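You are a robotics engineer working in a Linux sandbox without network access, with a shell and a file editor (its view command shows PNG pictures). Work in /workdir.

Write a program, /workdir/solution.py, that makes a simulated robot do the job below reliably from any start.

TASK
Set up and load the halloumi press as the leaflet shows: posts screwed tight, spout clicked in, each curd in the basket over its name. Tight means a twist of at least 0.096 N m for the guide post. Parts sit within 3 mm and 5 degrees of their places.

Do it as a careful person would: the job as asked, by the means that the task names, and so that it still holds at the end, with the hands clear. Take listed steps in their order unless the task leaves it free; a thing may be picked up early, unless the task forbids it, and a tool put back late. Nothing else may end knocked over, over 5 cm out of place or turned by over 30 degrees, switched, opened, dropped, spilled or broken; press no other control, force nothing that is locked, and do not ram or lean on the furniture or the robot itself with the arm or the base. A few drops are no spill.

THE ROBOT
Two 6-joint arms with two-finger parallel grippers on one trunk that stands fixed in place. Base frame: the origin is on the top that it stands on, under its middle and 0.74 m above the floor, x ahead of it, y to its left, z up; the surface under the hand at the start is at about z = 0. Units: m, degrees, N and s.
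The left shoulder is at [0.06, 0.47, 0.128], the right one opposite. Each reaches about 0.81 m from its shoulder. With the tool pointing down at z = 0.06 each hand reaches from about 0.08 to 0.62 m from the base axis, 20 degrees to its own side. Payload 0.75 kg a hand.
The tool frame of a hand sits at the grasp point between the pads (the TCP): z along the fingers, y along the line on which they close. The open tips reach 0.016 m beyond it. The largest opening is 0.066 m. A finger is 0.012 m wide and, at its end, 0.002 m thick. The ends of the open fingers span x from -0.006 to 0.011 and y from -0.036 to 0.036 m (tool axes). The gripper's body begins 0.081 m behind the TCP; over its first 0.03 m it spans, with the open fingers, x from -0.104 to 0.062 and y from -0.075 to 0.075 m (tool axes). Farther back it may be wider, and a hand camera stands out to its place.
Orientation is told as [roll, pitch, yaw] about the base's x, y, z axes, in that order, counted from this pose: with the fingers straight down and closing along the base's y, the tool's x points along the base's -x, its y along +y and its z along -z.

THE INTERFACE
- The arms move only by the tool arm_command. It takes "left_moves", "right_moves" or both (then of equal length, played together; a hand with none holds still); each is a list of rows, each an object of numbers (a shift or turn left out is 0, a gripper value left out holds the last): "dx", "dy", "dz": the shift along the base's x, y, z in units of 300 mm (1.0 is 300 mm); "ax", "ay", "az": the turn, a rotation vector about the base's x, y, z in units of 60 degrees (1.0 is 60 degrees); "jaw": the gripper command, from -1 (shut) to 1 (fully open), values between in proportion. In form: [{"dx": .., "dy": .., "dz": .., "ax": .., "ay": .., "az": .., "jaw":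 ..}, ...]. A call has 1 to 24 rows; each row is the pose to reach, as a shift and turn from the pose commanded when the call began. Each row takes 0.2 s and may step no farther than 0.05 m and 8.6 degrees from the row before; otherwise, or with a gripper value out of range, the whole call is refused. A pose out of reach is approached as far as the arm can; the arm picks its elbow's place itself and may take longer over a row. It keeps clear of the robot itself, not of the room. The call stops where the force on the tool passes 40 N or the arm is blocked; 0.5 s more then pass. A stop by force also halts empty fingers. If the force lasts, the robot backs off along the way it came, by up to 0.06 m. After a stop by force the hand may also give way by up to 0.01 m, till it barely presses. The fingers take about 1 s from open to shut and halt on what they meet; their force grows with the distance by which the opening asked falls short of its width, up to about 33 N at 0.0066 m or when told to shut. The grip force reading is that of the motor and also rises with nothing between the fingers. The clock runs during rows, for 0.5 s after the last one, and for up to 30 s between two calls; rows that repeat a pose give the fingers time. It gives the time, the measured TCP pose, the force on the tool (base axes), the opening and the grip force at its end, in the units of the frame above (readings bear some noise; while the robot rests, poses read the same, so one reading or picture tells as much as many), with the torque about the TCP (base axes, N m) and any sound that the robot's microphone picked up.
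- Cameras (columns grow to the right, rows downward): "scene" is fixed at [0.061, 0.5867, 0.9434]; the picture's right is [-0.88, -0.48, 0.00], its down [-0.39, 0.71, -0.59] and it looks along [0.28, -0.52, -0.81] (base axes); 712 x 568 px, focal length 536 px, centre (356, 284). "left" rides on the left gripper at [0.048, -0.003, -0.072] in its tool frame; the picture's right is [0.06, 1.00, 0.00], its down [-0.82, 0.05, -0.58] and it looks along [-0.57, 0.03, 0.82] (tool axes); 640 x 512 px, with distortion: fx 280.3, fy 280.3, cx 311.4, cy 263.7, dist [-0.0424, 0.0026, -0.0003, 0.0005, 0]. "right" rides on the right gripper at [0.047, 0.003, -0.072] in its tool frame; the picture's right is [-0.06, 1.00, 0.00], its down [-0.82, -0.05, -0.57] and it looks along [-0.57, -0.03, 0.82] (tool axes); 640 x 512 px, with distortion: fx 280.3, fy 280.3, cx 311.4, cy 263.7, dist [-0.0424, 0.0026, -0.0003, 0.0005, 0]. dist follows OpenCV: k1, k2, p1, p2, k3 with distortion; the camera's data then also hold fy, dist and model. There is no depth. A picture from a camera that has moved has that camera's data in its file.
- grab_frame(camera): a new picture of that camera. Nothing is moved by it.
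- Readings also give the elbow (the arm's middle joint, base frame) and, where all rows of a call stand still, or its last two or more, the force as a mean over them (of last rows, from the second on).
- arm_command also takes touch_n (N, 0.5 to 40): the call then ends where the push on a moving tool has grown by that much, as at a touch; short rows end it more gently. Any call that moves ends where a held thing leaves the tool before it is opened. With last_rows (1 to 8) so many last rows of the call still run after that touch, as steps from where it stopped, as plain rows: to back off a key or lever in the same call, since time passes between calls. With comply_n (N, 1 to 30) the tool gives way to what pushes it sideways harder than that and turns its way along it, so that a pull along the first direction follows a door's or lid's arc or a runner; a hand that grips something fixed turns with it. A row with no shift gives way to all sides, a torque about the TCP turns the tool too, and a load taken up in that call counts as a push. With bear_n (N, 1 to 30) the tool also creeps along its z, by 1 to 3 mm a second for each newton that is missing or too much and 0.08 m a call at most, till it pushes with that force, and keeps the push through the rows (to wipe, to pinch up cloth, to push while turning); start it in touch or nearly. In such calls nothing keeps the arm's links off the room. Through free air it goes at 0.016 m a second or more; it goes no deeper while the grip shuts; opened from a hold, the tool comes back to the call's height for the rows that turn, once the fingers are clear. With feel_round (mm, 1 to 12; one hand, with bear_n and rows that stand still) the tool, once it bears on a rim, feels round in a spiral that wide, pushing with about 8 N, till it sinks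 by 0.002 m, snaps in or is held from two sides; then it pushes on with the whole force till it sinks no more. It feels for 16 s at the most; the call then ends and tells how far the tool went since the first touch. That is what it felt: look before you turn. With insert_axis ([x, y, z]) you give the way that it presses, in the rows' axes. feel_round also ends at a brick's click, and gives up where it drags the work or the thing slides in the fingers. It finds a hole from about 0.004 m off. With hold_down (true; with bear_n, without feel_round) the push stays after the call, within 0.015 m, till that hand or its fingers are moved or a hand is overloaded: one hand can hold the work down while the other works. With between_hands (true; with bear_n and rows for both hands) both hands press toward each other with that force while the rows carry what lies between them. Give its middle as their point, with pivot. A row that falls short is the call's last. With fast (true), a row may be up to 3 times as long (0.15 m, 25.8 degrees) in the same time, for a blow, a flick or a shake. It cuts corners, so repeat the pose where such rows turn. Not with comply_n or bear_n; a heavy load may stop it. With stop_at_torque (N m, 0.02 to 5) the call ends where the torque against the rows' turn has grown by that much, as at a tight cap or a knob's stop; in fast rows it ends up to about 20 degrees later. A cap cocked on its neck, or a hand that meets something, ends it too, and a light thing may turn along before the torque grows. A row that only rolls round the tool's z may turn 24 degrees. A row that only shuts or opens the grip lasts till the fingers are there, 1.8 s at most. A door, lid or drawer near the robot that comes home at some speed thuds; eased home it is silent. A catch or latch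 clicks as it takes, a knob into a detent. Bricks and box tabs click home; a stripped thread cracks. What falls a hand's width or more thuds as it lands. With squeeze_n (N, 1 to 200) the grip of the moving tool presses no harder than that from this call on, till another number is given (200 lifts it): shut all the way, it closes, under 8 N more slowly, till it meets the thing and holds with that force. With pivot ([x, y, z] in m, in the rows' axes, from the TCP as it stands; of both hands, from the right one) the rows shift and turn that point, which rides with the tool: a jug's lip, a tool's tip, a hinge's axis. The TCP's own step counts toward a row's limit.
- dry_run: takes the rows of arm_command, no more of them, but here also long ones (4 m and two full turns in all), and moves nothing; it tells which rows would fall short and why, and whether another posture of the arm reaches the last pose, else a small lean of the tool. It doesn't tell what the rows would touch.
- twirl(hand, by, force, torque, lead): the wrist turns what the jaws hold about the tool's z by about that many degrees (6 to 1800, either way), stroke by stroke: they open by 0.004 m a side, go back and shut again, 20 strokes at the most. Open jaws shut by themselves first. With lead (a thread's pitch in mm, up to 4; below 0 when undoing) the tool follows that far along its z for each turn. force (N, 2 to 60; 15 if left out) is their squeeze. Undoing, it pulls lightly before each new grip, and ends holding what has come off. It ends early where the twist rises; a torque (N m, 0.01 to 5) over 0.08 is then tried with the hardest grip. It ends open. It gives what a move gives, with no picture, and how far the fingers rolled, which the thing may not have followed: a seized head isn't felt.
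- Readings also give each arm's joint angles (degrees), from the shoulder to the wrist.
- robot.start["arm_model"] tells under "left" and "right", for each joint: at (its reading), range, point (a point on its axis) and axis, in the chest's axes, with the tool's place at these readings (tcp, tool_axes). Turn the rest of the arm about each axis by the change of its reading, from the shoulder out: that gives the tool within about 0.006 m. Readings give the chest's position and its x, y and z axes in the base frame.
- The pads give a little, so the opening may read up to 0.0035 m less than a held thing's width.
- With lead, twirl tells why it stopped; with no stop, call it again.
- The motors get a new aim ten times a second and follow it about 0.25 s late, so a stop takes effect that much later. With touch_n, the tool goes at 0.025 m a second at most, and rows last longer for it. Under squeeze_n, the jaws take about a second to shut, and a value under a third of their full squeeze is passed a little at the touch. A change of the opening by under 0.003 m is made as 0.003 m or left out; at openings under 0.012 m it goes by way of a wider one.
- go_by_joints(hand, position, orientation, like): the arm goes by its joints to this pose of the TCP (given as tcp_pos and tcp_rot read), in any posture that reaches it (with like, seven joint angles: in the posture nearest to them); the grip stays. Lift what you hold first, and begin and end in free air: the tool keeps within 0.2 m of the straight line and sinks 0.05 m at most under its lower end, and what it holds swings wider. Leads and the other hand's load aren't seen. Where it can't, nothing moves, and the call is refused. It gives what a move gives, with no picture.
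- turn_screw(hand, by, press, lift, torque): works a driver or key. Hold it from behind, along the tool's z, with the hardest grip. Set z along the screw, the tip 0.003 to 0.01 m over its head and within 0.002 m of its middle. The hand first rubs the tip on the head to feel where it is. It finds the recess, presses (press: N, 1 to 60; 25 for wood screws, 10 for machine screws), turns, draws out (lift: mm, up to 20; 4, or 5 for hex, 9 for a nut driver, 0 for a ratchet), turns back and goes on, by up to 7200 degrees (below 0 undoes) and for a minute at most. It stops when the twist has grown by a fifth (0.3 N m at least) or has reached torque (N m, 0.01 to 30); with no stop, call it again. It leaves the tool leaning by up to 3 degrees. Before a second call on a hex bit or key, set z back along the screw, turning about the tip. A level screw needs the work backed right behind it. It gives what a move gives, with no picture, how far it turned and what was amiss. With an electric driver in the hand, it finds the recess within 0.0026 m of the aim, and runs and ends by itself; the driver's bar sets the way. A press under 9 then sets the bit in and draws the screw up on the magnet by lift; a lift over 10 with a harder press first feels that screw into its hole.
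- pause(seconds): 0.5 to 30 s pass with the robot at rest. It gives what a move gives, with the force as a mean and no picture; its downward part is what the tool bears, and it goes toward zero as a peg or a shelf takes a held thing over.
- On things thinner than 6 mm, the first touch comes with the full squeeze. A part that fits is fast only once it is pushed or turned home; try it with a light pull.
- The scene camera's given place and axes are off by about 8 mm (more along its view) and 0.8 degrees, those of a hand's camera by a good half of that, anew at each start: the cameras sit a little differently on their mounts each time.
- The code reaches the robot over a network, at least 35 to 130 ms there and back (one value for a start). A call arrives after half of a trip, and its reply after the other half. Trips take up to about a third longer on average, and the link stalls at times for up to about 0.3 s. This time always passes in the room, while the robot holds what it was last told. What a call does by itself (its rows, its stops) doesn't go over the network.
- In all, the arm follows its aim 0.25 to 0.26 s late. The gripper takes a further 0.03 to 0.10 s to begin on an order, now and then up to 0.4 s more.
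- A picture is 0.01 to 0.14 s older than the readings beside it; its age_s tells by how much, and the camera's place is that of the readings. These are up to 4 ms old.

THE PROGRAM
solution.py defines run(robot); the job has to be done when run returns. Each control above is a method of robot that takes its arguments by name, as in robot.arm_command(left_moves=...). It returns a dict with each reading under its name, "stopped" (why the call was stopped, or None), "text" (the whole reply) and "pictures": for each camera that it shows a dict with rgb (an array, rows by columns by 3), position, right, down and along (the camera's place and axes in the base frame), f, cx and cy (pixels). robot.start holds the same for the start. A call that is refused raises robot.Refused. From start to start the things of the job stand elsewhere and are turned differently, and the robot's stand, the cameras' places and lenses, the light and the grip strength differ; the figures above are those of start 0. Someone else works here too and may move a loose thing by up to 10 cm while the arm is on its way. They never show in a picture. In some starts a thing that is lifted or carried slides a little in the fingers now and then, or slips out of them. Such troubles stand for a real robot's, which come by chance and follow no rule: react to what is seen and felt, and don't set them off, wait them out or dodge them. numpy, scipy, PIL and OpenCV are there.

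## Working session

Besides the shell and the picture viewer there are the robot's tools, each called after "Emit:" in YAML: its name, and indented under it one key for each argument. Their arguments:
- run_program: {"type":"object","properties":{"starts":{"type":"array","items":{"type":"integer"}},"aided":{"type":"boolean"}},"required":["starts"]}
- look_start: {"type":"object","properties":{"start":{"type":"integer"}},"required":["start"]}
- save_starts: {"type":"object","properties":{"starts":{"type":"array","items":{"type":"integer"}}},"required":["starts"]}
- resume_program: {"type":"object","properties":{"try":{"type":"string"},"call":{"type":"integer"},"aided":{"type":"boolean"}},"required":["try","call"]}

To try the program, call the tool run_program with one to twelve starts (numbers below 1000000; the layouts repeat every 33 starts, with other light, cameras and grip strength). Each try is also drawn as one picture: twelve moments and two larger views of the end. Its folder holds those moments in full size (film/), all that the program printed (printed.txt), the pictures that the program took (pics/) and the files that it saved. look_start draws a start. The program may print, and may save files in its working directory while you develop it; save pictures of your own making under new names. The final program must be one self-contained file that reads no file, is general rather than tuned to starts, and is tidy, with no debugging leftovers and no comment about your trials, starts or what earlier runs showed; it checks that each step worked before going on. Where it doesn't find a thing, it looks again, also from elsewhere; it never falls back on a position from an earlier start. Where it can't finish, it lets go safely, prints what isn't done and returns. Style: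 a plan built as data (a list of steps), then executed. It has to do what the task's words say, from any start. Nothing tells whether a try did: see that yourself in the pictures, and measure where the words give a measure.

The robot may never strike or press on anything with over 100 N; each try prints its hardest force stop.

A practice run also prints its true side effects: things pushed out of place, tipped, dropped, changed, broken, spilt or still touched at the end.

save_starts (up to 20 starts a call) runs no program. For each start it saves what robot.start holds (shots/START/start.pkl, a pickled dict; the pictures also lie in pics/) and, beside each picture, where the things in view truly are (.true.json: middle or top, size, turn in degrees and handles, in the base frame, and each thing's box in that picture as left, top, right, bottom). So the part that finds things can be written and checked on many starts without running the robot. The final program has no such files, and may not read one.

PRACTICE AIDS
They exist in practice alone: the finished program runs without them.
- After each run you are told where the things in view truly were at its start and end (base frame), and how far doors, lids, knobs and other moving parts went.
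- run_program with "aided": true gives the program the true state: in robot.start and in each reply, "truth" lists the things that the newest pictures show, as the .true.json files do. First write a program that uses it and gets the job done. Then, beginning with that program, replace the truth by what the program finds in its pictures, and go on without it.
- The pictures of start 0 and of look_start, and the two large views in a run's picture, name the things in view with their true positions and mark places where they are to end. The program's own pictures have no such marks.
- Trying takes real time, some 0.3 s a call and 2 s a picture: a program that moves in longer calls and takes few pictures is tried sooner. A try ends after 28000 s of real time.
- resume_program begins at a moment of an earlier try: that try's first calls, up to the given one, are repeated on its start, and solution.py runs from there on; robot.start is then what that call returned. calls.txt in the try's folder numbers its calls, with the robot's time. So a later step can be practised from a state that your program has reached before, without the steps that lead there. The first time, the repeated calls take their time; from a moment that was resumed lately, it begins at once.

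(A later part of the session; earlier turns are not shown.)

```bash
cd /workdir && cat src/h_workshop.py | head -420
```

```text
# -------------------------------------------------------------------- looking

SURVEY = [(-15, 0.26, 0.28, -8, 0, 25), (-15, 0.40, 0.26, 8, -20, -20), (0, 0.47, 0.24, 10, 0, 0),
          (20, 0.46, 0.25, 8, 18, 25), (17, 0.37, 0.27, 0, 0, -60), (17, 0.24, 0.32, 0, 22, 0),
          (45, 0.25, 0.28, -12, 0, -25), (49, 0.38, 0.29, 12, -22, 15), (45, 0.52, 0.28, 24, 0, -15),
          (70, 0.47, 0.26, 10, 15, 0), (75, 0.38, 0.25, -5, 0, 60), (85, 0.27, 0.29, -5, -18, 0)]
PATCHES = np.array([(x, y, 0.03) for x in (0.15, 0.4, 0.65) for y in (-0.5, -0.25, 0, 0.25, 0.5)])
PATCH = np.array([(x, y, 0) for x in (-0.1, 0, 0.1) for y in (-0.1, 0, 0.1)])
NEARBY = dict(x=5, y=5, z=3, yaw=4)
ASKEW = dict(x=4, y=4, z=4, roll=5, pitch=5, yaw=2)
PERCHED = dict(x=7, y=7, z=7, roll=12, pitch=12, yaw=4)
FIT_DOUBT = dict(x=1.5, y=1.5, z=1.5, roll=0.5, pitch=0.5, yaw=1.5)


class Table:
    """The two arms, and what their cameras have shown of the things on the table."""

    def __init__(self, robot):
        self.arms, self.things, self.names = [Arm(robot, hand) for hand in HANDS], [], {}

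    def all_of(self, kind):
        return [thing for thing in self.things if thing.kind == kind]

    def others(self, thing):
        return [other for other in self.things if other is not thing and not other.lost]

    def loose_beside(self, thing, within):
        """The loose parts that come so near to the thing, as seen from above; the nearest first."""
        skin = cKDTree(thing.marks[:, :2])
        gaps = {other: skin.query(other.marks[:, :2])[0].min() for other in self.others(thing)
                if other.kind in HANDLING and not other.placed}
        return sorted((other for other in gaps if gaps[other] < within), key=gaps.get)

    def relief(self, without=None):
        return Relief([thing for thing in self.things if thing is not without])

    @property
    def board(self):
        return self.all_of("board")[0]

    def go(self, arm, goal):
        for path in route(arm, goal, self.relief(arm.cargo)):
            arm.follow(path)

    def park(self, arm):
        if np.abs(arm.q - stance(arm, *PARKED)).max() > 8 * DEG:
            self.go(arm, stance(arm, *PARKED))

    def travel(self, arm, goal):
        """Parks the other arm and takes this one to these joint angles."""
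        self.park(self.arms[arm is self.arms[0]])
        self.go(arm, goal)

    def look_at(self, points, count, distance, facing=UP):
        """Pictures of the points from up to so many sides."""
        views = []
        for arm, q in viewpoints(self.arms, points, self.relief(), count, distance, facing):
            with contextlib.suppress(Trouble):
                self.travel(arm, q)
                if arm.jaw < WIDEST:
                    arm.grip(WIDEST)
                views.append(arm.look())
        if not views:
            raise Trouble("no hand can get a look")
        return views

    def look_over(self, swing):
        """Pictures of the whole table from above, taken with the waists swung so many degrees inward."""
        views = []
        for arm in self.arms:
            arm.follow(np.linspace(arm.q, stance(arm, *PARKED)))
        for arm in self.arms:
            for inward, *place in SURVEY:
                arm.follow(np.linspace(arm.q, stance(arm, inward + swing, *place)))
                views.append(arm.look())
            arm.follow(np.linspace(arm.q, stance(arm, *PARKED)))
        return views

    def survey(self):
        """Calibrates the arms by pictures of the table and finds all the things."""
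        views = []
        for swing in (0, -9):
            views += self.look_over(swing)
            if calibrate(self.arms, views) < 0.6:
                for arm in self.arms:
                    learn_table_tint(arm, [view for view in views if view.arm is arm])
                self.things = find_things(views, dict.fromkeys(SCENERY, 1), [])
                if self.all_of("board") and self.all_of("leaflet"):
                    break
        else:
            raise Defeat("the board and the leaflet can't be made out")
        self.things += find_things(views, {kind: LOOKS[kind].count for kind in HANDLING}, self.things)
        for kind in HANDLING:
            for _ in range(LOOKS[kind].count - len(self.all_of(kind))):
                self.things.append(Thing(kind, self.board.pose, lost=True))
                self.find_again(self.things[-1])

    def read_name_pair(self, pair, count):
        """Reads two names on the board's front by the colour of their letters."""
        patches = {y: name_patch(self.board, y) for y in pair}
        points = np.vstack([patch[::12, ::20].reshape(-1, 3) for patch in patches.values()])
        front, bodies = -self.board.pose[:3, 0], [(thing.shape, thing.pose) for thing in self.others(None)]
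        views = self.look_at(points, count, 0.16, front)
        for y, patch in patches.items():
            inks = [redness_of_ink(patch, view) for view in views if view.shows(patch)[1].all()
                    and view.hidden(patch[::6, ::6].reshape(-1, 3) + front * MM, bodies).mean() < 0.15]
            if inks:
                self.names[y] = "chilli" if np.mean(inks) > 0.25 else "mint" if np.mean(inks) < -0.2 else "plain"

    def read_names(self):
        """Reads the names, and looks again at them and at the curds till the two agree."""
        curds = self.all_of("curd")
        for count in (1, 3, 5):
            for pair in (RING_Y[:2], RING_Y[2:]):
                self.read_name_pair(pair, count)
            for curd in curds if count > 1 else ():
                curd.flavour = flavour_of(curd, self.look_at(curd.marks, count - 1, 0.16), self.others(curd))
            if sorted(self.names.values()) == sorted(curd.flavour for curd in curds):
                return
        raise Defeat("the names don't match the curds that are seen")

    def find_again(self, thing):
        """Looks for a lost thing round its last place and then all over the table, and closely at what seems to be it.
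        Loose things beside it, which it may have knocked, are checked too."""
        last, best, others = replace(thing), (None, 0.5, []), self.others(thing)
        for middle in [last.centre, *PATCHES[norm(PATCHES - last.centre).argsort()]]:
            with contextlib.suppress(Trouble):
                hint, merit = find_stray(last, self.look_at(middle + PATCH, 6, 0.24), others, middle, 0.2)
                if merit > 0.35:
                    thing.pose = hint.pose
                    views = self.look_at(hint.marks, 4, 0.15 + 0.5 * hint.shape.radius)
                    fit = find_stray(thing, views, others, hint.centre, hint.shape.radius + 0.04)
                    best = max(best, (*fit, views), key=lambda option: option[1])
            found, merit, views = best
            thing.pose = (found or last).pose
            if merit > 0.64:
                break
        if not found:
            raise Defeat(f"a {thing.kind} isn't found")
        thing.lost, thing.placed = False, last.placed and bool(norm(found.centre - last.centre) < 15 * MM)
        for other in self.loose_beside(thing, 30 * MM):
            other.lost = not self.refit(other, views, [NEARBY])

    def find_the_lost(self):
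        """Looks for all lost things, and then for those that were missed beside them."""
        for thing in self.things + self.things:
            if thing.lost:
                self.find_again(thing)

    def refit(self, thing, views, plays, least=0.5):
        """Fits the thing anew within those plays, if it then has at least that merit. Tells whether it has."""
        others = self.others(thing)
        frame = dict(axes=about_z(heading(thing.pose)), pivot=thing.pose[:3, :3] @ thing.shape.centre)
        doubt, *plays = [spread_of(**play | dict(yaw=play["yaw"] * thing.turns), **frame)
                         for play in ({name: FIT_DOUBT[name] for name in plays[0]}, *plays)]
        T, found = best_fit(thing.shape, thing.pose, views, doubt, plays, others)
        if merit_of(Thing(thing.kind, T), found, views, others) < least:
            return False
        thing.pose = T
        return True

    def board_shift(self, views, without=None, **play):
        """How far from its known pose these pictures show the board, with the parts on it."""
        board, play = self.board, play or dict(x=5, y=5, z=3)
        parts = [board] + [thing for thing in self.others(without) if thing.placed]
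        pivot = np.mean([view.tool[:3, 3] for view in views], 0) - board.pose[:3, 3]
        T, found = best_fit(Assembly(parts), board.pose, views, spread_of(1.5, 1.5, 1.5, 0.1, 0.1, 0.3, pivot=pivot),
                            [spread_of(**play, pivot=pivot)], [thing for thing in self.others(None) if thing not in parts])
        if found < 0.45:
            raise Trouble("the board isn't where it was")
        return T @ inverse(board.pose)

    def move_board(self, shift):
        """Moves the board's pose, and those of the parts on it, by as much of the shift as lies along the table."""
        before, moved = self.board.pose, shift @ self.board.pose
        self.board.pose = pose(moved[:3, 3] * [1, 1, 0], about_z(heading(moved)))
        for thing in self.things:
            if thing.placed:
                thing.pose = self.board.pose @ inverse(before) @ thing.pose

    def locate_board(self):
        """Looks at the board from end to end, for it may have been pushed; in need, from farther off."""
        views = []
        for y in (STUD_Y, -STUD_Y):
            points = np.array([(x, y * share, DECK + 5) for x in (FRONT, -FRONT) for share in (0, 0.5, 1.1)]) * MM
            views += self.look_at(apply(self.board.pose, points), 1, 0.2)
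        try:
            self.move_board(self.board_shift(views, x=20, y=20, yaw=6))
        except Trouble:
            views += self.look_at(self.board.centre + PATCH, 4, 0.3)
            for found in find_things(views, {"board": 1}, []):
                self.move_board(found.pose @ inverse(self.board.pose))
        self.move_board(self.board_shift(views, x=3, y=3, z=2, yaw=1))


# ------------------------------------------------------------------- handling

SLIDES = [dict(x=4, z=4, pitch=10), dict(x=5, y=2, z=5, roll=5, pitch=10, yaw=5), dict(x=14, z=14, pitch=30)]
DODGES = np.array([(0, 0, 0), (0, 0, 0), (0, 1, 0), (0, -1, 0), (1.5, 0, 0), (-1.5, 0, 0)]) * MM
TIGHT = 0.096
MOST_TURNING = 9 * 360
HARDEST_PRESS = 50


class Hands(Table):
    """What the hands do with the things.

    While fingers are round a thing, busy holds their arm and the opening that frees it.
    While a thing is off its support, carried holds its leg and a copy of it as it stood.
    """

    def __init__(self, robot):
        super().__init__(robot)
        self.busy, self.carried = None, None

    def fit_in_hand(self, leg, view):
        """Finds how the held thing lies in the fingers, where it may have slid."""
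        arm, thing = leg.arm, leg.arm.cargo
        frame = dict(axes=arm.tool[:3, :3], pivot=apply(arm.tool, leg.grasp.pinch) - thing.pose[:3, 3])
        T, found = best_fit(thing.shape, thing.pose, [view], spread_of(1, 0.5, 1, 0.3, 0.4, 0.3, **frame),
                            [spread_of(**slide, **frame) for slide in SLIDES], self.others(thing))
        if found > 0.55:
            thing.pose = T
            arm.hold(thing)
        if not arm.holding or (leg.final and found <= 0.55):
            arm.balk(f"the {thing.kind} isn't seen in its fingers")

    def sight(self, arm, thing):
        """Checks from where the hand is that the thing is still there, and corrects its pose."""
        thing.lost = not self.refit(thing, [arm.look()], [NEARBY], 0.35 if thing.placed else 0.5)
        if thing.lost:
            raise Trouble(f"the {thing.kind} isn't where it was")
        return thing.pose

    def approach(self, arm, T, opening):
        self.travel(arm, backward(arm.shoulder, standoff(T)))
        arm.grip(opening, squeeze_n=FULL_SQUEEZE)

    def close_on(self, arm, thing, width):
        arm.grip(0, squeeze_n=HANDLING[thing.kind].squeeze)
        thing.lost = not -3.5 * MM < arm.opening - width < 2 * MM
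        if thing.lost:
            raise Trouble(f"the fingers didn't close on the {thing.kind}")

    def take(self, thing, leg):
        arm, grasp, handling = leg.arm, leg.grasp, HANDLING[thing.kind]
        self.approach(arm, thing.pose @ grasp.tool, grasp.opening)
        T = self.sight(arm, thing) @ grasp.tool
        near = nudged(T, 0.42 * twist_between(T, standoff(T)))
        self.busy = arm, grasp.opening
        arm.glide(near, 0.5)
        arm.settle(near, grasp.pinch)
        T = self.sight(arm, thing) @ grasp.tool
        arm.glide(shifted(T, 1.5 * MM * UP), 0.25)
        arm.settle(T, grasp.pinch, MM)
        self.close_on(arm, thing, grasp.hold.width * MM)
        self.carried = leg, replace(thing)
        arm.hold(thing)
        arm.held[1, 3] -= apply(arm.held @ grasp.tool, grasp.pinch)[1]
        rise = handling.gates[0] * MM + HOVER if thing.placed else LIFT
        arm.load, arm.clicked, thing.placed = handling.weight, False, False
        arm.glide(shifted(arm.tool, rise * UP), 0.3)
        self.fit_in_hand(leg, arm.look())

    def lower(self, arm, seat, way, foot, end, arc):
        """Lowers the tool in small, well centred steps till it is so far above the seat, or is held up. Gives its height."""
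        handling = HANDLING[arm.cargo.kind]
        height = aim = -arm.miss(seat, foot)[2]
        while height > end + 0.7 * MM:
            if aim > end and height < handling.plunge * MM:
                aim = end - MM
                arm.glide(shifted(seat, aim * way), 0.15, free=False)
            else:
                aim = max(aim - 4 * MM, end) if aim > end else aim - 2 * MM
                for _ in range(3 if aim > end else 1):
                    arm.inch(shifted(seat, aim * way), foot, arc, free=False)
                    if norm(arm.miss(shifted(seat, aim * way), foot)[:2]) < 0.9 * MM:
                        break
            before, height = height, -arm.miss(seat, foot)[2]
            lag = 4.5 + 0.6 * handling.weight * (height > handling.slack * MM) + 3.5 * (before - height > 0.8 * MM)
            if height - aim > lag * MM:
                break
        return height

    def aim(self, leg):
        """Looks at the held thing and the board at once. Gives the target as this arm has to take it."""
        view = leg.arm.look()
        self.fit_in_hand(leg, view)
        return self.board_shift([view]) @ leg.target if leg.final else leg.target

    def descend(self, leg, target, gates, way):
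        """Takes the held thing down through the gates to the target. Tells whether it got there."""
        arm, handling = leg.arm, HANDLING[leg.arm.cargo.kind]
        seat, foot, arc = target @ inverse(arm.held), arm.held[:3, 3], min(1.2 * DEG, 1.2 * MM / arm.cargo.shape.radius)
        for gate, end in zip(gates, [*gates[1:], 0]):
            arm.settle(shifted(seat, gate * way), foot, (0.6 if leg.final else 2) * MM, arc)
            height = self.lower(arm, seat, way, foot, end, arc)
            if height > end + (handling.slack if leg.final else 12) * MM:
                arm.glide(shifted(seat, (gates[0] + HOVER) * way), 0.25)
                return False
        if leg.final and not handling.guided:
            arm.settle(shifted(seat, (max(height, 0) + 0.5 * MM) * way), foot, 0.7 * MM, arc)
        return True

    def bring(self, leg):
        """Carries the held thing to its target and lowers it there; where it is held up, a little to one side."""
        arm, kind = leg.arm, leg.arm.cargo.kind
        gates = np.array(HANDLING[kind].gates if leg.final else [6]) * MM
        way = UP + HANDLING[kind].slant * leg.target[:3, 0]
        self.travel(arm, backward(arm.shoulder, shifted(leg.target, (gates[0] + HOVER) * way) @ inverse(arm.held)))
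        if not any(self.descend(leg, self.aim(leg) @ pose(aside), gates, way) for aside in DODGES):
            raise Trouble(f"the {kind} doesn't go down into its place")

    def let_go(self):
        """Opens the fingers and draws the hand back, by the first way that is within its reach."""
        arm, opening = self.busy
        arm.load, arm.cargo, self.carried = 0.0, None, None
        arm.relax()
        arm.grip(opening)
        self.busy = None
        for shift in ((standoff(arm.tool) - arm.tool)[:3, 3], -STANDOFF * arm.tool[:3, 2], 0.4 * STANDOFF * UP):
            if arm.line(arm.tool, shifted(arm.tool, shift)) is not None:
                return arm.glide(shifted(arm.tool, shift), 0.3)

    def set_down(self, leg, origin):
        """Lifts the held thing clear and sets it down on the table: where it was taken, or else on a free spot."""
        arm, relief = leg.arm, self.relief(leg.arm.cargo)
        if not np.isfinite(relief.crowding(arm, arm.q[None], arm.opening, arm.cargo_skin)):
            with contextlib.suppress(Trouble):
                arm.glide(shifted(arm.tool, (HANDLING[origin.kind].gates[0] * MM + HOVER) * UP), 0.25)
        back = [replace(leg, target=origin.pose, final=False)] * (not origin.placed)
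        for way in back + ways_down(leg, origin.kind, free_spots(origin, relief), relief)[:2]:
            with contextlib.suppress(Trouble):
                if arm.holding:
                    return self.bring(way)
        raise Trouble(f"the {origin.kind} can't be set down")

    def free_hands(self):
        """Sets down what is held and draws the hand back. What has slipped out is to be looked for under it."""
        if self.carried:
            leg, origin = self.carried
            if leg.arm.holding:
                self.set_down(leg, origin)
            else:
                thing, below = leg.arm.cargo, leg.arm.tool[:3, 3] * [1, 1, 0]
                ends = [end for end in (origin, replace(origin, pose=leg.target, placed=leg.final))
                        if norm((end.centre - below)[:2]) < 0.06]
                end = (*ends, Thing(thing.kind, shifted(LOOKS[thing.kind].rest, below)))[0]
                thing.pose, thing.placed, thing.lost = end.pose, end.placed, True
        if self.busy:
            self.let_go()

    def make_room(self, thing):
        """Sets the nearest loose part that a hand can take on a free spot, away from the thing."""
        for other in self.loose_beside(thing, 90 * MM):
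            relief = self.relief(other)
            for spot in free_spots(other, self.relief()):
                if norm(spot[:3, 3] - thing.centre) > other.shape.radius + thing.shape.radius + 0.09:
                    leg = replace(first_leg(self.arms, other, spot, relief), final=False)
                    if leg.arm:
                        self.take(other, leg)
                        self.bring(leg)
                        return self.let_go()
        raise Trouble(f"no hand can bring the {thing.kind} to its place")

    def carry_to(self, thing, goal, click):
        """Takes the thing to the goal on the board, by way of other spots where no one grasp serves."""
        for _ in range(6):
            relief = self.relief(thing)
            leg = first_leg(self.arms, thing, goal, relief)
            if leg.cost > 3 * COST_OF_A_LEG:
                leg = first_leg(self.arms, thing, goal, relief, free_spots(thing, relief))
            if leg.arm is None:
                self.make_room(thing)
                continue
            self.take(thing, leg)
            self.bring(leg)
            if leg.final and click:
                leg.arm.press(HARDEST_PRESS)
                if not leg.arm.clicked:
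                    raise Trouble(f"the {thing.kind} doesn't click in")
            thing.placed = leg.final
            if leg.final:
                return
            self.let_go()
        raise Trouble(f"the {thing.kind} gets no nearer to its place")

    def rehearse(self, arm, post, stroke, stretches):
        """Makes the stroke with open fingers. Gives it so corrected that the post keeps its place
        between them, and for each stretch the twist that is no more than the joints' friction."""
        arm.settle(shifted(stroke[0], self.sight(arm, post)[:3, 3]), STROKE_PINCH)
        seen, idle = [self.sight(arm, post)[:3, 3]], []
        path = backward(arm.shoulder, shifted(stroke, seen[0]))
        for stretch in stretches:
            arm.drive(path[stretch], relax=False)
            idle.append(arm.twist)
            seen.append(self.sight(arm, post)[:3, 3])
        arm.follow(path[::-1])
        drift = np.polynomial.polynomial.polyfit([0] + [stretch[-1] for stretch in stretches], seen, 2)
        drift = np.polynomial.polynomial.polyval(np.arange(len(stroke)), drift).T
        return shifted(stroke, drift - drift[0]), idle

    def screw(self, post):
        """Turns the post on its stud, stroke by stroke, till it keeps resisting with more than the twist that is asked."""
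        arm, stroke = best_stroke(self.arms, pose(post.pose[:3, 3]), self.relief(post))
        sweep, resisted = (len(stroke) - 1) * STROKE_STEP, []
        stretches = np.array_split(np.arange(1, len(stroke)), max(round(sweep / 35), 2))
        self.approach(arm, shifted(stroke[0], post.pose[:3, 3]), STROKE_OPENING)
        self.busy = arm, STROKE_OPENING
        stroke, idle = self.rehearse(arm, post, stroke, stretches)
        for _ in range(MOST_TURNING // sweep):
            before, tools = post.centre, shifted(stroke, self.sight(arm, post)[:3, 3])
            if norm((post.centre - before)[:2]) > 4 * MM:
                arm.balk("its strokes drag the board along")
            path = backward(arm.shoulder, tools)
            arm.settle(tools[0], STROKE_PINCH)
            self.close_on(arm, post, POST_WIDTH * MM)
            for stretch, friction in zip(stretches, idle):
```

```bash
cd /workdir && sed -n '420,600p' src/h_workshop.py
```

```text
            for stretch, friction in zip(stretches, idle):
                arm.drive(path[stretch], free=False, relax=False)
                resisted.append(arm.twist - friction > TIGHT)
                if sum(resisted[-4:]) >= 3:
                    return
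            arm.grip(STROKE_OPENING)
            arm.follow(path[::-1])
        raise Trouble("the post doesn't get tight")

    def stand_down(self):
        """Lets go of what is held and parks both arms, as far as that can be done."""
        for action in (self.free_hands, self.free_hands, *[functools.partial(self.park, arm) for arm in self.arms]):
            with contextlib.suppress(Trouble):
                action()


# ------------------------------------------------------------------- the steps

ALLOWED_SHIFT, ALLOWED_TURN = 3 * MM, 5 * DEG
SHARES = (0.65, 0.7, 0.8, 0.9, 0.95, 1, 1, 1, 1, 1)


@dataclass(frozen=True)
class Step:
    """A part, its seat and heading on the board in millimetres and degrees, how it is made fast there,
    and the steps whose parts it covers."""
    kind: str
    seat: tuple
    yaw: float = 0.0
    fastening: str = ""
    covers: tuple = ()

    def __str__(self):
        return f"the {self.kind} at {self.seat[1]:+.0f} mm along the board"

    def place(self, board):
        return board.pose @ pose(np.array(self.seat) * MM, about_z(self.yaw * DEG))


def misfit(thing, place):
    """How far the thing is from the place, as a share of what the task allows.
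    A shift down into its support is likely an error of sight, and counts for less."""
    miss = inverse(place) @ thing.pose
    shift = apply(miss, thing.shape.centre) - thing.shape.centre
    shift[2] *= 1 if shift[2] > 0 else 0.5
    return max(norm(shift) / ALLOWED_SHIFT, max(lean(miss), np.arcsin(abs(miss[1, 0])) * thing.turns) / ALLOWED_TURN)


class Workshop(Hands):
    """Does the steps and checks them."""

    def __init__(self, robot):
        super().__init__(robot)
        self.parts, self.seated = {}, set()

    def choose(self, step):
        """The part that suits the step and is the easiest to bring."""
        flavour = self.names[step.seat[1]] if step.kind == "curd" else ""
        loose = [thing for thing in self.all_of(step.kind) if thing not in self.parts.values() and thing.flavour == flavour]
        goal = step.place(self.board)
        return min(loose, key=lambda thing: (first_leg(self.arms, thing, goal, self.relief(thing)).cost,
                                             abs(thing.centre[1])))

    def goal(self, step):
        """The step's place, shifted along with the part that it goes on."""
        place = step.place(self.board)
        for below in step.covers:
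            offset = self.parts[below].centre - replace(self.parts[below], pose=below.place(self.board)).centre
            place = shifted(place, HANDLING[step.kind].follows * offset * [1, 1, 0])
        return place

    def tighten(self, step):
        """Screws the post down. That may walk the board, which is looked at anew."""
        post = self.parts[step]
        try:
            self.screw(post)
        finally:
            walk, post.pose = (post.pose - step.place(self.board))[:3, 3], step.place(self.board)
            self.move_board(pose(walk))
        self.seated.add(step)
        self.let_go()
        self.locate_board()

    def measure(self, step, count):
        """The misfit of the step's part, against the board, in pictures from so many sides."""
        thing = self.parts[step]
        views = self.look_at(replace(thing, pose=step.place(self.board)).marks, count, 0.16)
        self.move_board(self.board_shift(views, thing))
        for view in views:
            view.stand_at(inverse(self.board_shift([view], thing)) @ view.tool)
        thing.pose = step.place(self.board)
        thing.lost = not self.refit(thing, views, [ASKEW, PERCHED])
        return np.inf if thing.lost else misfit(thing, step.place(self.board))

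    def fit(self, step, share):
        """Places and fastens the step's part unless that is done, and checks it: one that stands free
        to this share of what is allowed, since the parts that follow may still shift it."""
        self.find_the_lost()
        thing = self.parts[step] = self.parts.get(step) or self.choose(step)
        for below in step.covers if not thing.placed else ():
            self.complete(below, SHARES[3:])
        if not thing.placed or not (step in self.seated or step.fastening == "screw"):
            self.seated.discard(step)
            self.carry_to(thing, self.goal(step), step.fastening == "click")
            if step.fastening != "screw":
                self.seated.add(step)
            self.let_go()
        if step not in self.seated:
            self.tighten(step)
        if all(self.measure(step, count) > max(share, HANDLING[step.kind].guided) for count in (2, 4)):
            if not step.fastening:
                self.seated.discard(step)
            raise Trouble(f"the {thing.kind} doesn't sit in its place")

    def complete(self, step, shares=SHARES):
        """Does the step. After trouble it frees the hands, looks at the board anew and tries again."""
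        trouble = None
        for share in shares:
            try:
                if trouble:
                    self.free_hands()
                    self.locate_board()
                return self.fit(step, share)
            except Trouble as reason:
                trouble = reason
        raise Defeat(trouble)


# ------------------------------------------------------------------- the plan

def layer(kind, height, below=None):
    """A step for each of the board's rings, each one covering that of the layer below."""
    return [Step(kind, (0, y, height), covers=(below[i],) if below else ()) for i, y in enumerate(RING_Y)]


BEAM_SEAT = DECK + BASKET_FLOOR + CURD_HEIGHT + FOLLOWER_HEIGHT
BASKETS = layer("basket", DECK)
CURDS = layer("curd", DECK + BASKET_FLOOR, BASKETS)
FOLLOWERS = layer("follower", DECK + BASKET_FLOOR + CURD_HEIGHT, CURDS)
BEAM = Step("beam", (0, 0, BEAM_SEAT), covers=tuple(FOLLOWERS))
PLAN = [
    *[Step("post", (0, y, DECK), fastening="screw") for y in (STUD_Y, -STUD_Y)],
    Step("cup", CUP_SEAT),
    Step("spout", CRADLE_SEAT, 180, "click"),
    *BASKETS,
    *CURDS,
    *FOLLOWERS,
    BEAM,
    *[Step("weight", (0, y, BEAM_SEAT + BEAM_TOP), covers=(BEAM,)) for y in (PEG_Y, -PEG_Y)],
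]


def run(robot):
    shop, left = Workshop(robot), list(PLAN)
    try:
        shop.survey()
        shop.read_names()
        while left:
            shop.complete(left[0])
            left.pop(0)
    except (Trouble, Defeat) as reason:
        print(f"Stopped, for {reason}. Not done: {'; '.join(map(str, left))}.")
    finally:
        shop.stand_down()
```

```bash
cd /workdir && cat src/g_planning.py
```

```text
# ------------------------------------------------------------------- planning

FROM_ABOVE, ALL_ROUND = range(-32, 57, 8), range(-180, 180, 6)


@dataclass
class Hold:
    """A point of a thing that the pads close on, so far from the fingertips, with the tool headed and tilted in
    one of these ways. The fingers come to it open by the gap beyond its width. A hold that sways about the
    thing's x is for moving it aside, and only one that goes all round serves a thing that is tipped over."""
    point: tuple
    width: float
    depth: float
    yaws: tuple = (0,)
    cost: float = 0.0
    gap: float = 22.0
    sway: float = 0.0
    tilts: range = FROM_ABOVE


@dataclass
class Handling:
    """Squeeze and weight are in newtons. The gates are the heights over its place, in millimetres, at which
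    the thing has to be well aimed, and it may come to rest by the slack above its place. It comes down at a slant
    along its own x, and looks alike in so many turns. Where its place doesn't guide it, the hand has to centre it.
    Its goal follows the part below it by a share of that one's offset. From the height of its plunge it goes down
    in one stroke, since small steps would shake what it rides on."""
    holds: list
    squeeze: float
    weight: float
    gates: tuple
    slack: float = 2.5
    slant: float = 0.0
    symmetry: int = 24
    guided: bool = True
    follows: float = 0.0
    plunge: float = 0.0


ANY_YAW = tuple(range(0, 360, 15))
FULL_SQUEEZE = 200
HANDLING = {
    "post": Handling([Hold((0, 0, 45), 18, 7, tilts=ALL_ROUND), Hold((0, 0, 75), 18, 7, cost=0.5, tilts=ALL_ROUND),
                      *[Hold((0, 0, z), 18, 5, cost=3, gap=12, tilts=ALL_ROUND) for z in (32, 65, 100)]],
                     FULL_SQUEEZE, 1.0, (14,), 8, symmetry=48),
    "cup": Handling([Hold((0, 0, 41), 50, 12)], 10, 0.6, (10,)),
    "spout": Handling([Hold((12, 0, 13), 23.6, 5, (0, 180)),
                       *[Hold((12, 0, 13), 23.6, 5, (0, 180), 3, 11, sway) for sway in (0, -10, 10, -20, 20)]],
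                      FULL_SQUEEZE, 0.2, (24.5, 9.5), 4.3, 0.11, 1),
    "basket": Handling([Hold((0, 0, 32), 56, 12)], 12, 0.2, (9,), guided=False),
    "curd": Handling([Hold((0, 0, 43), 48, 5)], 4, 0.7, (38,), guided=False, follows=0.5),
    "follower": Handling([Hold((0, 0, 23), 17.5, 9)], 20, 0.15, (5,), guided=False, follows=0.5),
    "beam": Handling([*[Hold((0, y, 12), 36, 7, (90, 270), abs(y) / 30) for y in (-40, -20, 0, 20, 40)],
                      *[Hold((0, y, 38), 12, 14, ANY_YAW, 3) for y in (-PEG_Y, PEG_Y)]],
                     FULL_SQUEEZE, 1.2, (53,), 4.5, symmetry=2),
    "weight": Handling([Hold((0, 0, 22), 50, 12)], FULL_SQUEEZE, 4.0, (44,), 3, follows=1, plunge=33),
}
RIGHTING_HOLDS = {
    "post": [],
    "cup": [Hold((0, 0, 22), 49.5, 10)],
    "spout": [Hold((14, 0, 8), 23.6, 4, (0, 180)), *[Hold((16, y, 8), 16, 4, (0, 180), sway=90) for y in (-10, 10)]],
    "basket": [Hold((0, 0, 18), 54, 10)],
    "curd": [Hold((0, 0, 23), 46, 10)],
    "follower": [Hold((0, 0, 24), 17.5, 5, gap=38), Hold((0, 0, 4), 47, 8)],
    "beam": [Hold((0, y, 32), 12, 10, (0, 180)) for y in (-PEG_Y, PEG_Y)],
    "weight": [Hold((0, 0, 15), 50, 10)],
}
FINGERTIP = np.array([2.5, 0, 16.5]) * MM
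LIFT, HOVER, STANDOFF, CRUISING_HEIGHT = 25 * MM, 10 * MM, 58 * MM, 62 * MM
EASY_LOW = np.array([-100, -70, 62, -70, 40, -135]) * DEG
EASY_HIGH = np.array([100, 55, 150, 70, 105, 135]) * DEG
MARGINS = (2, 5, 10, 18, 30)
FINGER_CROWDING = np.array([np.inf, 5, 1, 0.3, 0.1, 0])
BODY_CROWDING = np.array([np.inf, np.inf, 4, 1.2, 0.3, 0])
FOREARM = np.array([(0, 0, -45), (35, 0, -25), (-35, 0, -25), (0, 35, -25), (0, -35, -25)]) * MM
NO_CARGO = np.zeros((0, 3))
PARKED = (-15, 0.25, 0.3, 0, 0, 0)
WAYS_OUT = np.array([(0, 0, 40), (30, 0, 15), (-30, 0, 15), (0, 30, 15), (0, -30, 15)]) * MM
RISES = np.outer([50, 90, 130, 170, 230], UP) * MM
COST_OF_A_LEG = 4
STROKE_STEP, STROKE_OPENING, STROKE_PINCH = 5, 38 * MM, np.array([0, 0, 7]) * MM


def stance(arm, inward, radius, height, tilt, sway, roll):
    """Joint angles of a pose that is given round the arm's own base, alike for both arms."""
    side = SIDE[arm.hand]
    outward = about_z(-side * inward * DEG)
    axes = outward @ about_x(side * sway * DEG) @ tool_axes(0, tilt * DEG) @ about_z(side * roll * DEG)
    return backward(arm.shoulder, pose(arm.shoulder * [1, 1, 0] + outward @ [radius, 0, height], axes))


def strain(q):
    """0 for an easy posture, more toward the joints' limits, and endless beyond them."""
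    share = np.maximum((EASY_LOW - q) / (EASY_LOW - JOINT_LOW), (q - EASY_HIGH) / (JOINT_HIGH - EASY_HIGH)).clip(0)
    return np.where(share < 1, 3 * share ** 2, np.inf).sum(-1)


def standoff(T):
    return shifted(T, STANDOFF * unit(UP - T[..., :3, 2]))


def hand_points(opening):
    """The skin of the fingers and that of the rest of the gripper, in the tool's axes."""
    fingers = np.vstack([shape.skin + [0, side * opening / 2, 0] for side, shape in FINGERS.items()])
    blade = fingers[:, 2] > -40 * MM
    return fingers[blade], np.vstack([fingers[~blade][::3], GRIPPER_BODY.skin])


class Relief:
    """Height maps of all that stands on the table, each widened by one of the margins."""
    CORNER, SIZE = np.array([-0.15, -1.0]), np.array([1050, 2000])

    def __init__(self, things):
        skin = np.vstack([FIXTURES.skin, *[apply(thing.pose, thing.shape.skin) for thing in things]])
        heights = np.zeros(self.SIZE, np.int16)
        np.maximum.at(heights.reshape(-1), self.cells(skin), np.rint(skin[:, 2] / MM).astype(np.int16))
        heights[int((TABLE_TOP[1, 0] - self.CORNER[0]) / MM):] = 2000
        self.layers = []
        for margin, step in zip(MARGINS, np.diff([0, *MARGINS])):
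            heights = cv2.dilate(heights, cv2.getStructuringElement(cv2.MORPH_ELLIPSE, (2 * step + 1,) * 2))
            self.layers.append(heights.reshape(-1) + margin // 2)

    def cells(self, points):
        x, y = [((points[..., i] - self.CORNER[i]) / MM).astype(int).clip(0, self.SIZE[i] - 1) for i in (0, 1)]
        return x * self.SIZE[1] + y

    def room(self, points):
        """How many of the margins each set of points keeps."""
        cells, heights = self.cells(points), points[..., 2] / MM
        row, column = np.nonzero(heights < self.layers[-1][cells])
        kept = sum(heights[row, column] >= layer[cells[row, column]] for layer in self.layers)
        room = np.full(len(points), len(MARGINS))
        np.minimum.at(room, row, kept)
        return room

    def crowding(self, arm, q, opening, cargo=NO_CARGO):
        """The cost of how near each posture brings the arm and its cargo to anything."""
        T, joints, _ = forward(arm.shoulder, q)
        fingers, body = hand_points(opening)
        forearm = np.linspace(joints[:, 2], joints[:, 4], 12, axis=1)[:, :, None] + FOREARM
        body = np.concatenate([apply(T, body), forearm.reshape(len(q), -1, 3)], 1)
        return FINGER_CROWDING[self.room(apply(T, np.vstack([fingers, cargo])))] + BODY_CROWDING[self.room(body)]

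    def add_crowding(self, costs, arm, q, opening):
        """Adds to the costs that are finite the crowding of their postures, and their nearness to shunned ones."""
        for shunned in arm.shunned:
            costs += 8 * (1 - np.abs(q - shunned).max(1) / (15 * DEG)).clip(0)
        finite = np.flatnonzero(np.isfinite(costs))
        for batch in np.split(finite, range(100, len(finite), 100)) if len(finite) else ():
            costs[batch] += self.crowding(arm, q[batch], opening)


@dataclass
class Grasp:
    """The tool's pose in the thing's frame, and the point of the tool at which the pads touch."""
    tool: np.ndarray
    pinch: np.ndarray
    opening: float
    hold: Hold


@functools.cache
def grasps_of(kind, tipped):
    """For each of the kind's holds, the grasps in which only the pads touch it."""
    skin, groups = cKDTree(SHAPES[kind].skin), []

    def gaps(tool, opening):
        return np.array([skin.query(apply(tool, part), distance_upper_bound=0.01)[0].min() for part in hand_points(opening)])

    for hold in HANDLING[kind].holds + [replace(hold, tilts=ALL_ROUND) for hold in RIGHTING_HOLDS[kind] if tipped]:
        pinch, opening, grasps = FINGERTIP - hold.depth * MM * UP, min((hold.width + hold.gap) * MM, WIDEST), []
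        for yaw, tilt in itertools.product(hold.yaws, hold.tilts):
            tool = pose(np.array(hold.point) * MM, about_x(hold.sway * DEG) @ tool_axes(yaw * DEG, tilt * DEG)) @ pose(-pinch)
            if all((gaps(tool, width) > [2 * MM, 7 * MM]).all() for width in (opening, min(opening, (hold.width + 22) * MM))):
                grasps.append(Grasp(tool, pinch, opening, hold))
        groups.append(grasps)
    return [grasps for grasps in groups if grasps]


def grasp_costs(arm, kind, groups, T, relief, rise):
    """For each of these grasps of a thing at T: its cost, and the turn about the thing's own axis that it is best made with."""
    count, costs = HANDLING[kind].symmetry, []
    spins = pose(rotation=about_z(np.arange(count) * 2 * np.pi / count))
    for grasps in groups:
        hold = grasps[0].hold
        tools = (T @ spins @ np.array([grasp.tool for grasp in grasps])[:, None]).reshape(-1, 4, 4)
        q = backward(arm.shoulder, np.stack([tools, shifted(tools, rise * UP), standoff(tools)]))
        cost = strain(q).max(0) + (lean(-tools) / (40 * DEG)) ** 2 + (tools[:, 2, 1] / 0.25) ** 2 + hold.cost / 2
        cost[(np.ptp(q, axis=0).max(1) > 60 * DEG) | (cost > 15) | (Thing(kind, T).tipped and hold.tilts != ALL_ROUND)] = np.inf
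        relief.add_crowding(cost, arm, q[0], grasps[0].opening)
        costs.append(cost.reshape(len(grasps), count))
    costs = np.vstack(costs)
    return costs.min(1), spins[costs.argmin(1)]


@dataclass
class Leg:
    """One carry: the arm takes the thing with this grasp and sets it down at the target."""
    arm: Arm
    grasp: Grasp
    target: np.ndarray
    final: bool
    cost: float


def free_spots(thing, relief, most=36):
    """Poses at which the thing may be set down on the way, with the most room round it. An upright one stays so."""
    kind = thing.kind
    rests = [pose(rotation=about_z(yaw)) @ rest for rest in (RESTS[kind] if thing.tipped else [pose()])
             for yaw in yaws_of(45 if Thing(kind, rest).turns else 360)]
    rests = [shifted(rest, -apply(rest, SHAPES[kind].centre) * [1, 1, 0]) for rest in rests]
    grid = np.stack(np.meshgrid(np.arange(0.06, 0.7, 0.015), np.arange(-0.5, 0.5, 0.015), [0.0]), -1).reshape(-1, 3)
    awkward = np.abs(grid[:, 1]) + 0.5 * np.abs(grid[:, 0] - 0.2)
    spots = []
    for rest in rests:
        outline = apply(rest, SHAPES[kind].skin[::1 + len(SHAPES[kind].skin) // 200]) * [1, 1, 0]
        cost = BODY_CROWDING[relief.room(grid[:, None] + outline + 15 * MM * UP)] + 4 * awkward
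        cost[relief.room(grid[:, None] + outline + 4 * MM * UP) < 2] = np.inf
        for _ in range(max(most // len(rests), 8)):
            if np.isfinite(cost.min()):
                spots.append(shifted(rest, grid[cost.argmin()]))
                cost[norm(grid - grid[cost.argmin()]) < 0.06] = np.inf
    return spots


def first_leg(arms, thing, goal, relief, spots=()):
    """The first carry of the cheapest way to the goal, straight or over some of the spots."""
    kind, poses, groups = thing.kind, [goal, thing.pose, *spots], grasps_of(thing.kind, thing.tipped)
    grasps = [(arm, grasp) for arm in arms for group in groups for grasp in group]
    rises = [HANDLING[kind].gates[0] * MM + HOVER] + [LIFT] * (len(poses) - 1)
    costs, spins = zip(*[map(np.concatenate, zip(*[grasp_costs(arm, kind, groups, T, relief, rise) for arm in arms]))
                         for T, rise in zip(poses, rises)])
    costs = np.array(costs)
    costs[0, [grasp.hold.sway != 0 for _, grasp in grasps]] = np.inf
    legs = np.array([(cost + costs).min(1) for cost in costs])
    total, towards = sparse.csgraph.dijkstra(legs + COST_OF_A_LEG, indices=0, return_predecessors=True)
    if not np.isfinite(total[1]):
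        return Leg(None, None, None, False, np.inf)
    stop = towards[1]
    best = (costs[1] + costs[stop]).argmin()
    arm, grasp = grasps[best]
    return Leg(arm, replace(grasp, tool=spins[1][best] @ grasp.tool),
               poses[stop] @ spins[stop][best] @ inverse(spins[1][best]), stop == 0, total[1])


def ways_down(leg, kind, spots, relief):
    """Carries that take a thing, held as on this leg, to one of the spots; the cheapest first."""
    legs = []
    for spot in spots:
        (cost,), (spin,) = grasp_costs(leg.arm, kind, [[leg.grasp]], spot, relief, LIFT)
        legs += [replace(leg, target=spot @ spin, final=False, cost=cost)] * bool(np.isfinite(cost))
    return sorted(legs, key=lambda way: way.cost)


def best_stroke(arms, axis, relief):
    """The arm, the tool's poses round the upright post and their pinch, for the best clockwise stroke."""
    options, steps = [], len(yaws_of(STROKE_STEP))
    spins = pose(rotation=about_z(-yaws_of(STROKE_STEP)))
    for arm, height, tilt in itertools.product(arms, (60, 85, 105), range(-60, 61, 10)):
        stroke = spins @ pose(height * MM * UP, tool_axes(0, tilt * DEG)) @ pose(-STROKE_PINCH)
        q = backward(arm.shoulder, axis @ stroke)
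        cost = strain(q) + (tilt / 50) ** 2 + abs(height - 85) / 100
        cost += 0.2 * strain(backward(arm.shoulder, standoff(axis @ stroke)))
        cost[np.abs(q - np.roll(q, 1, 0)).max(1) > 3 * STROKE_STEP * DEG] = np.inf
        relief.add_crowding(cost, arm, q, STROKE_OPENING)
        for sweep in (40, 60, 80, 100, 120, 160, 200, 240):
            windows = (np.arange(steps)[:, None] + np.arange(sweep // STROKE_STEP + 1)) % steps
            worst = cost[windows].max(1)
            options.append((worst.min() + 400 / sweep, arm, stroke[windows[worst.argmin()]]))
    cost, arm, stroke = min(options, key=lambda option: option[0])
    if not np.isfinite(cost):
        raise Trouble("no hand can turn the post")
    return arm, stroke


def route(arm, goal, relief):
    """Stretches of joint angles that lead from the arm's posture to the goal, clear of everything, with a load kept low."""
    ends, parked, cargo = np.array([arm.q, goal]), stance(arm, *PARKED), arm.cargo_skin
    tools = arm.tool_at(ends)
    raised = np.array([*[shifted(tools, shift) for shift in (*WAYS_OUT, *RISES)], standoff(tools)])
    stops = [*backward(arm.shoulder, raised, np.minimum(ends[:, 2], 45 * DEG)), [np.r_[q[0], parked[1:5], q[5]] for q in ends]]
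    stops = np.vstack([ends, np.vstack(stops).clip(JOINT_LOW, JOINT_HIGH)])
    lengths = np.abs((stops[:, None] - stops) * [1, 1, 1, 0.5, 0.5, 0.3]).max(2)
    costs, paths = lengths + 0.15, {}
    ways_out = [{0, 2 + 2 * i} for i in range(len(WAYS_OUT))]
    while True:
        total, towards = sparse.csgraph.dijkstra(costs, indices=1, return_predecessors=True)
        if not np.isfinite(total[0]):
            raise Trouble(f"the {arm.hand} arm has no clear way")
        chain = [0]
        while chain[-1] != 1:
            chain.append(towards[chain[-1]])
        links = list(zip(chain, chain[1:]))
        if all(link in paths for link in links):
            return [paths[link] for link in links]
        for a, b in set(links) - set(paths):
            paths[a, b] = np.linspace(stops[a], stops[b], 4 + int(lengths[a, b] / (1.2 * DEG)))
            paths[b, a] = paths[a, b][::-1]
            tools = arm.tool_at(paths[a, b])
            heights = apply(tools[1:], np.vstack([FINGERTIP, cargo]))[..., 2].min(1)
            skimming = 20 * norm(np.diff(tools[:, :2, 3], axis=0)) @ (heights < CRUISING_HEIGHT)
            soaring = 60 * np.mean(heights ** 2) * lengths[a, b] * bool(arm.cargo)
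            crowding = relief.crowding(arm, paths[a, b][1:-1], arm.opening, cargo)
            crowding = crowding.clip(0, 30 if {a, b} in ways_out else np.inf).sum()
            costs[a, b] = costs[b, a] = costs[a, b] + skimming + soaring + crowding


def viewpoints(arms, points, relief, count, distance, facing=UP):
    """Arms and postures from which the points are seen, from that side and in several directions."""
    rng, middle, options = np.random.default_rng(0), points.mean(0), []
    for arm in arms if count else ():
        yaw, tilt, roll, down, aside, reach = rng.uniform([-180, 0, -180, 2, -25, 0.8], [180, 70, 180, 20, 25, 1.4], (4000, 6)).T
        axes = tool_axes(yaw * DEG, tilt * DEG) @ about_z(roll * DEG)
        sight = axes @ about_y(-down * DEG) @ about_x(aside * DEG) @ UP
        eyes = middle - sight * distance * reach[:, None]
        q = backward(arm.shoulder, pose(eyes - axes @ arm.mount[:3, 3], axes))
        cost = strain(q) + 2 * reach + 0.5 / (-sight @ facing).clip(1e-3) ** 2 + (aside / 30) ** 2
        best = cost.argsort()[:300]
        q, sight, eyes, cost = q[best], sight[best], eyes[best], cost[best]
        rays = points + (eyes[:, None] - points) * np.linspace(0.08, 1, 40)[:, None, None, None]
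        cost += 10 * (rays[..., 2] / MM < relief.layers[0][relief.cells(rays)]).any(0).mean(1)
        relief.add_crowding(cost, arm, q, WIDEST)
        options += zip(cost, [arm] * len(q), q, sight)
    chosen = []
    for _ in range(count):
        def cost_of(option):
            return option[0] + sum(4 * max(0, 1 - norm(option[3] - other[3]) / 0.6) for other in chosen)
        chosen.append(min(options, key=cost_of))
    return sorted([(arm, q) for cost, arm, q, _ in chosen if np.isfinite(cost)], key=lambda option: option[0].hand)
```

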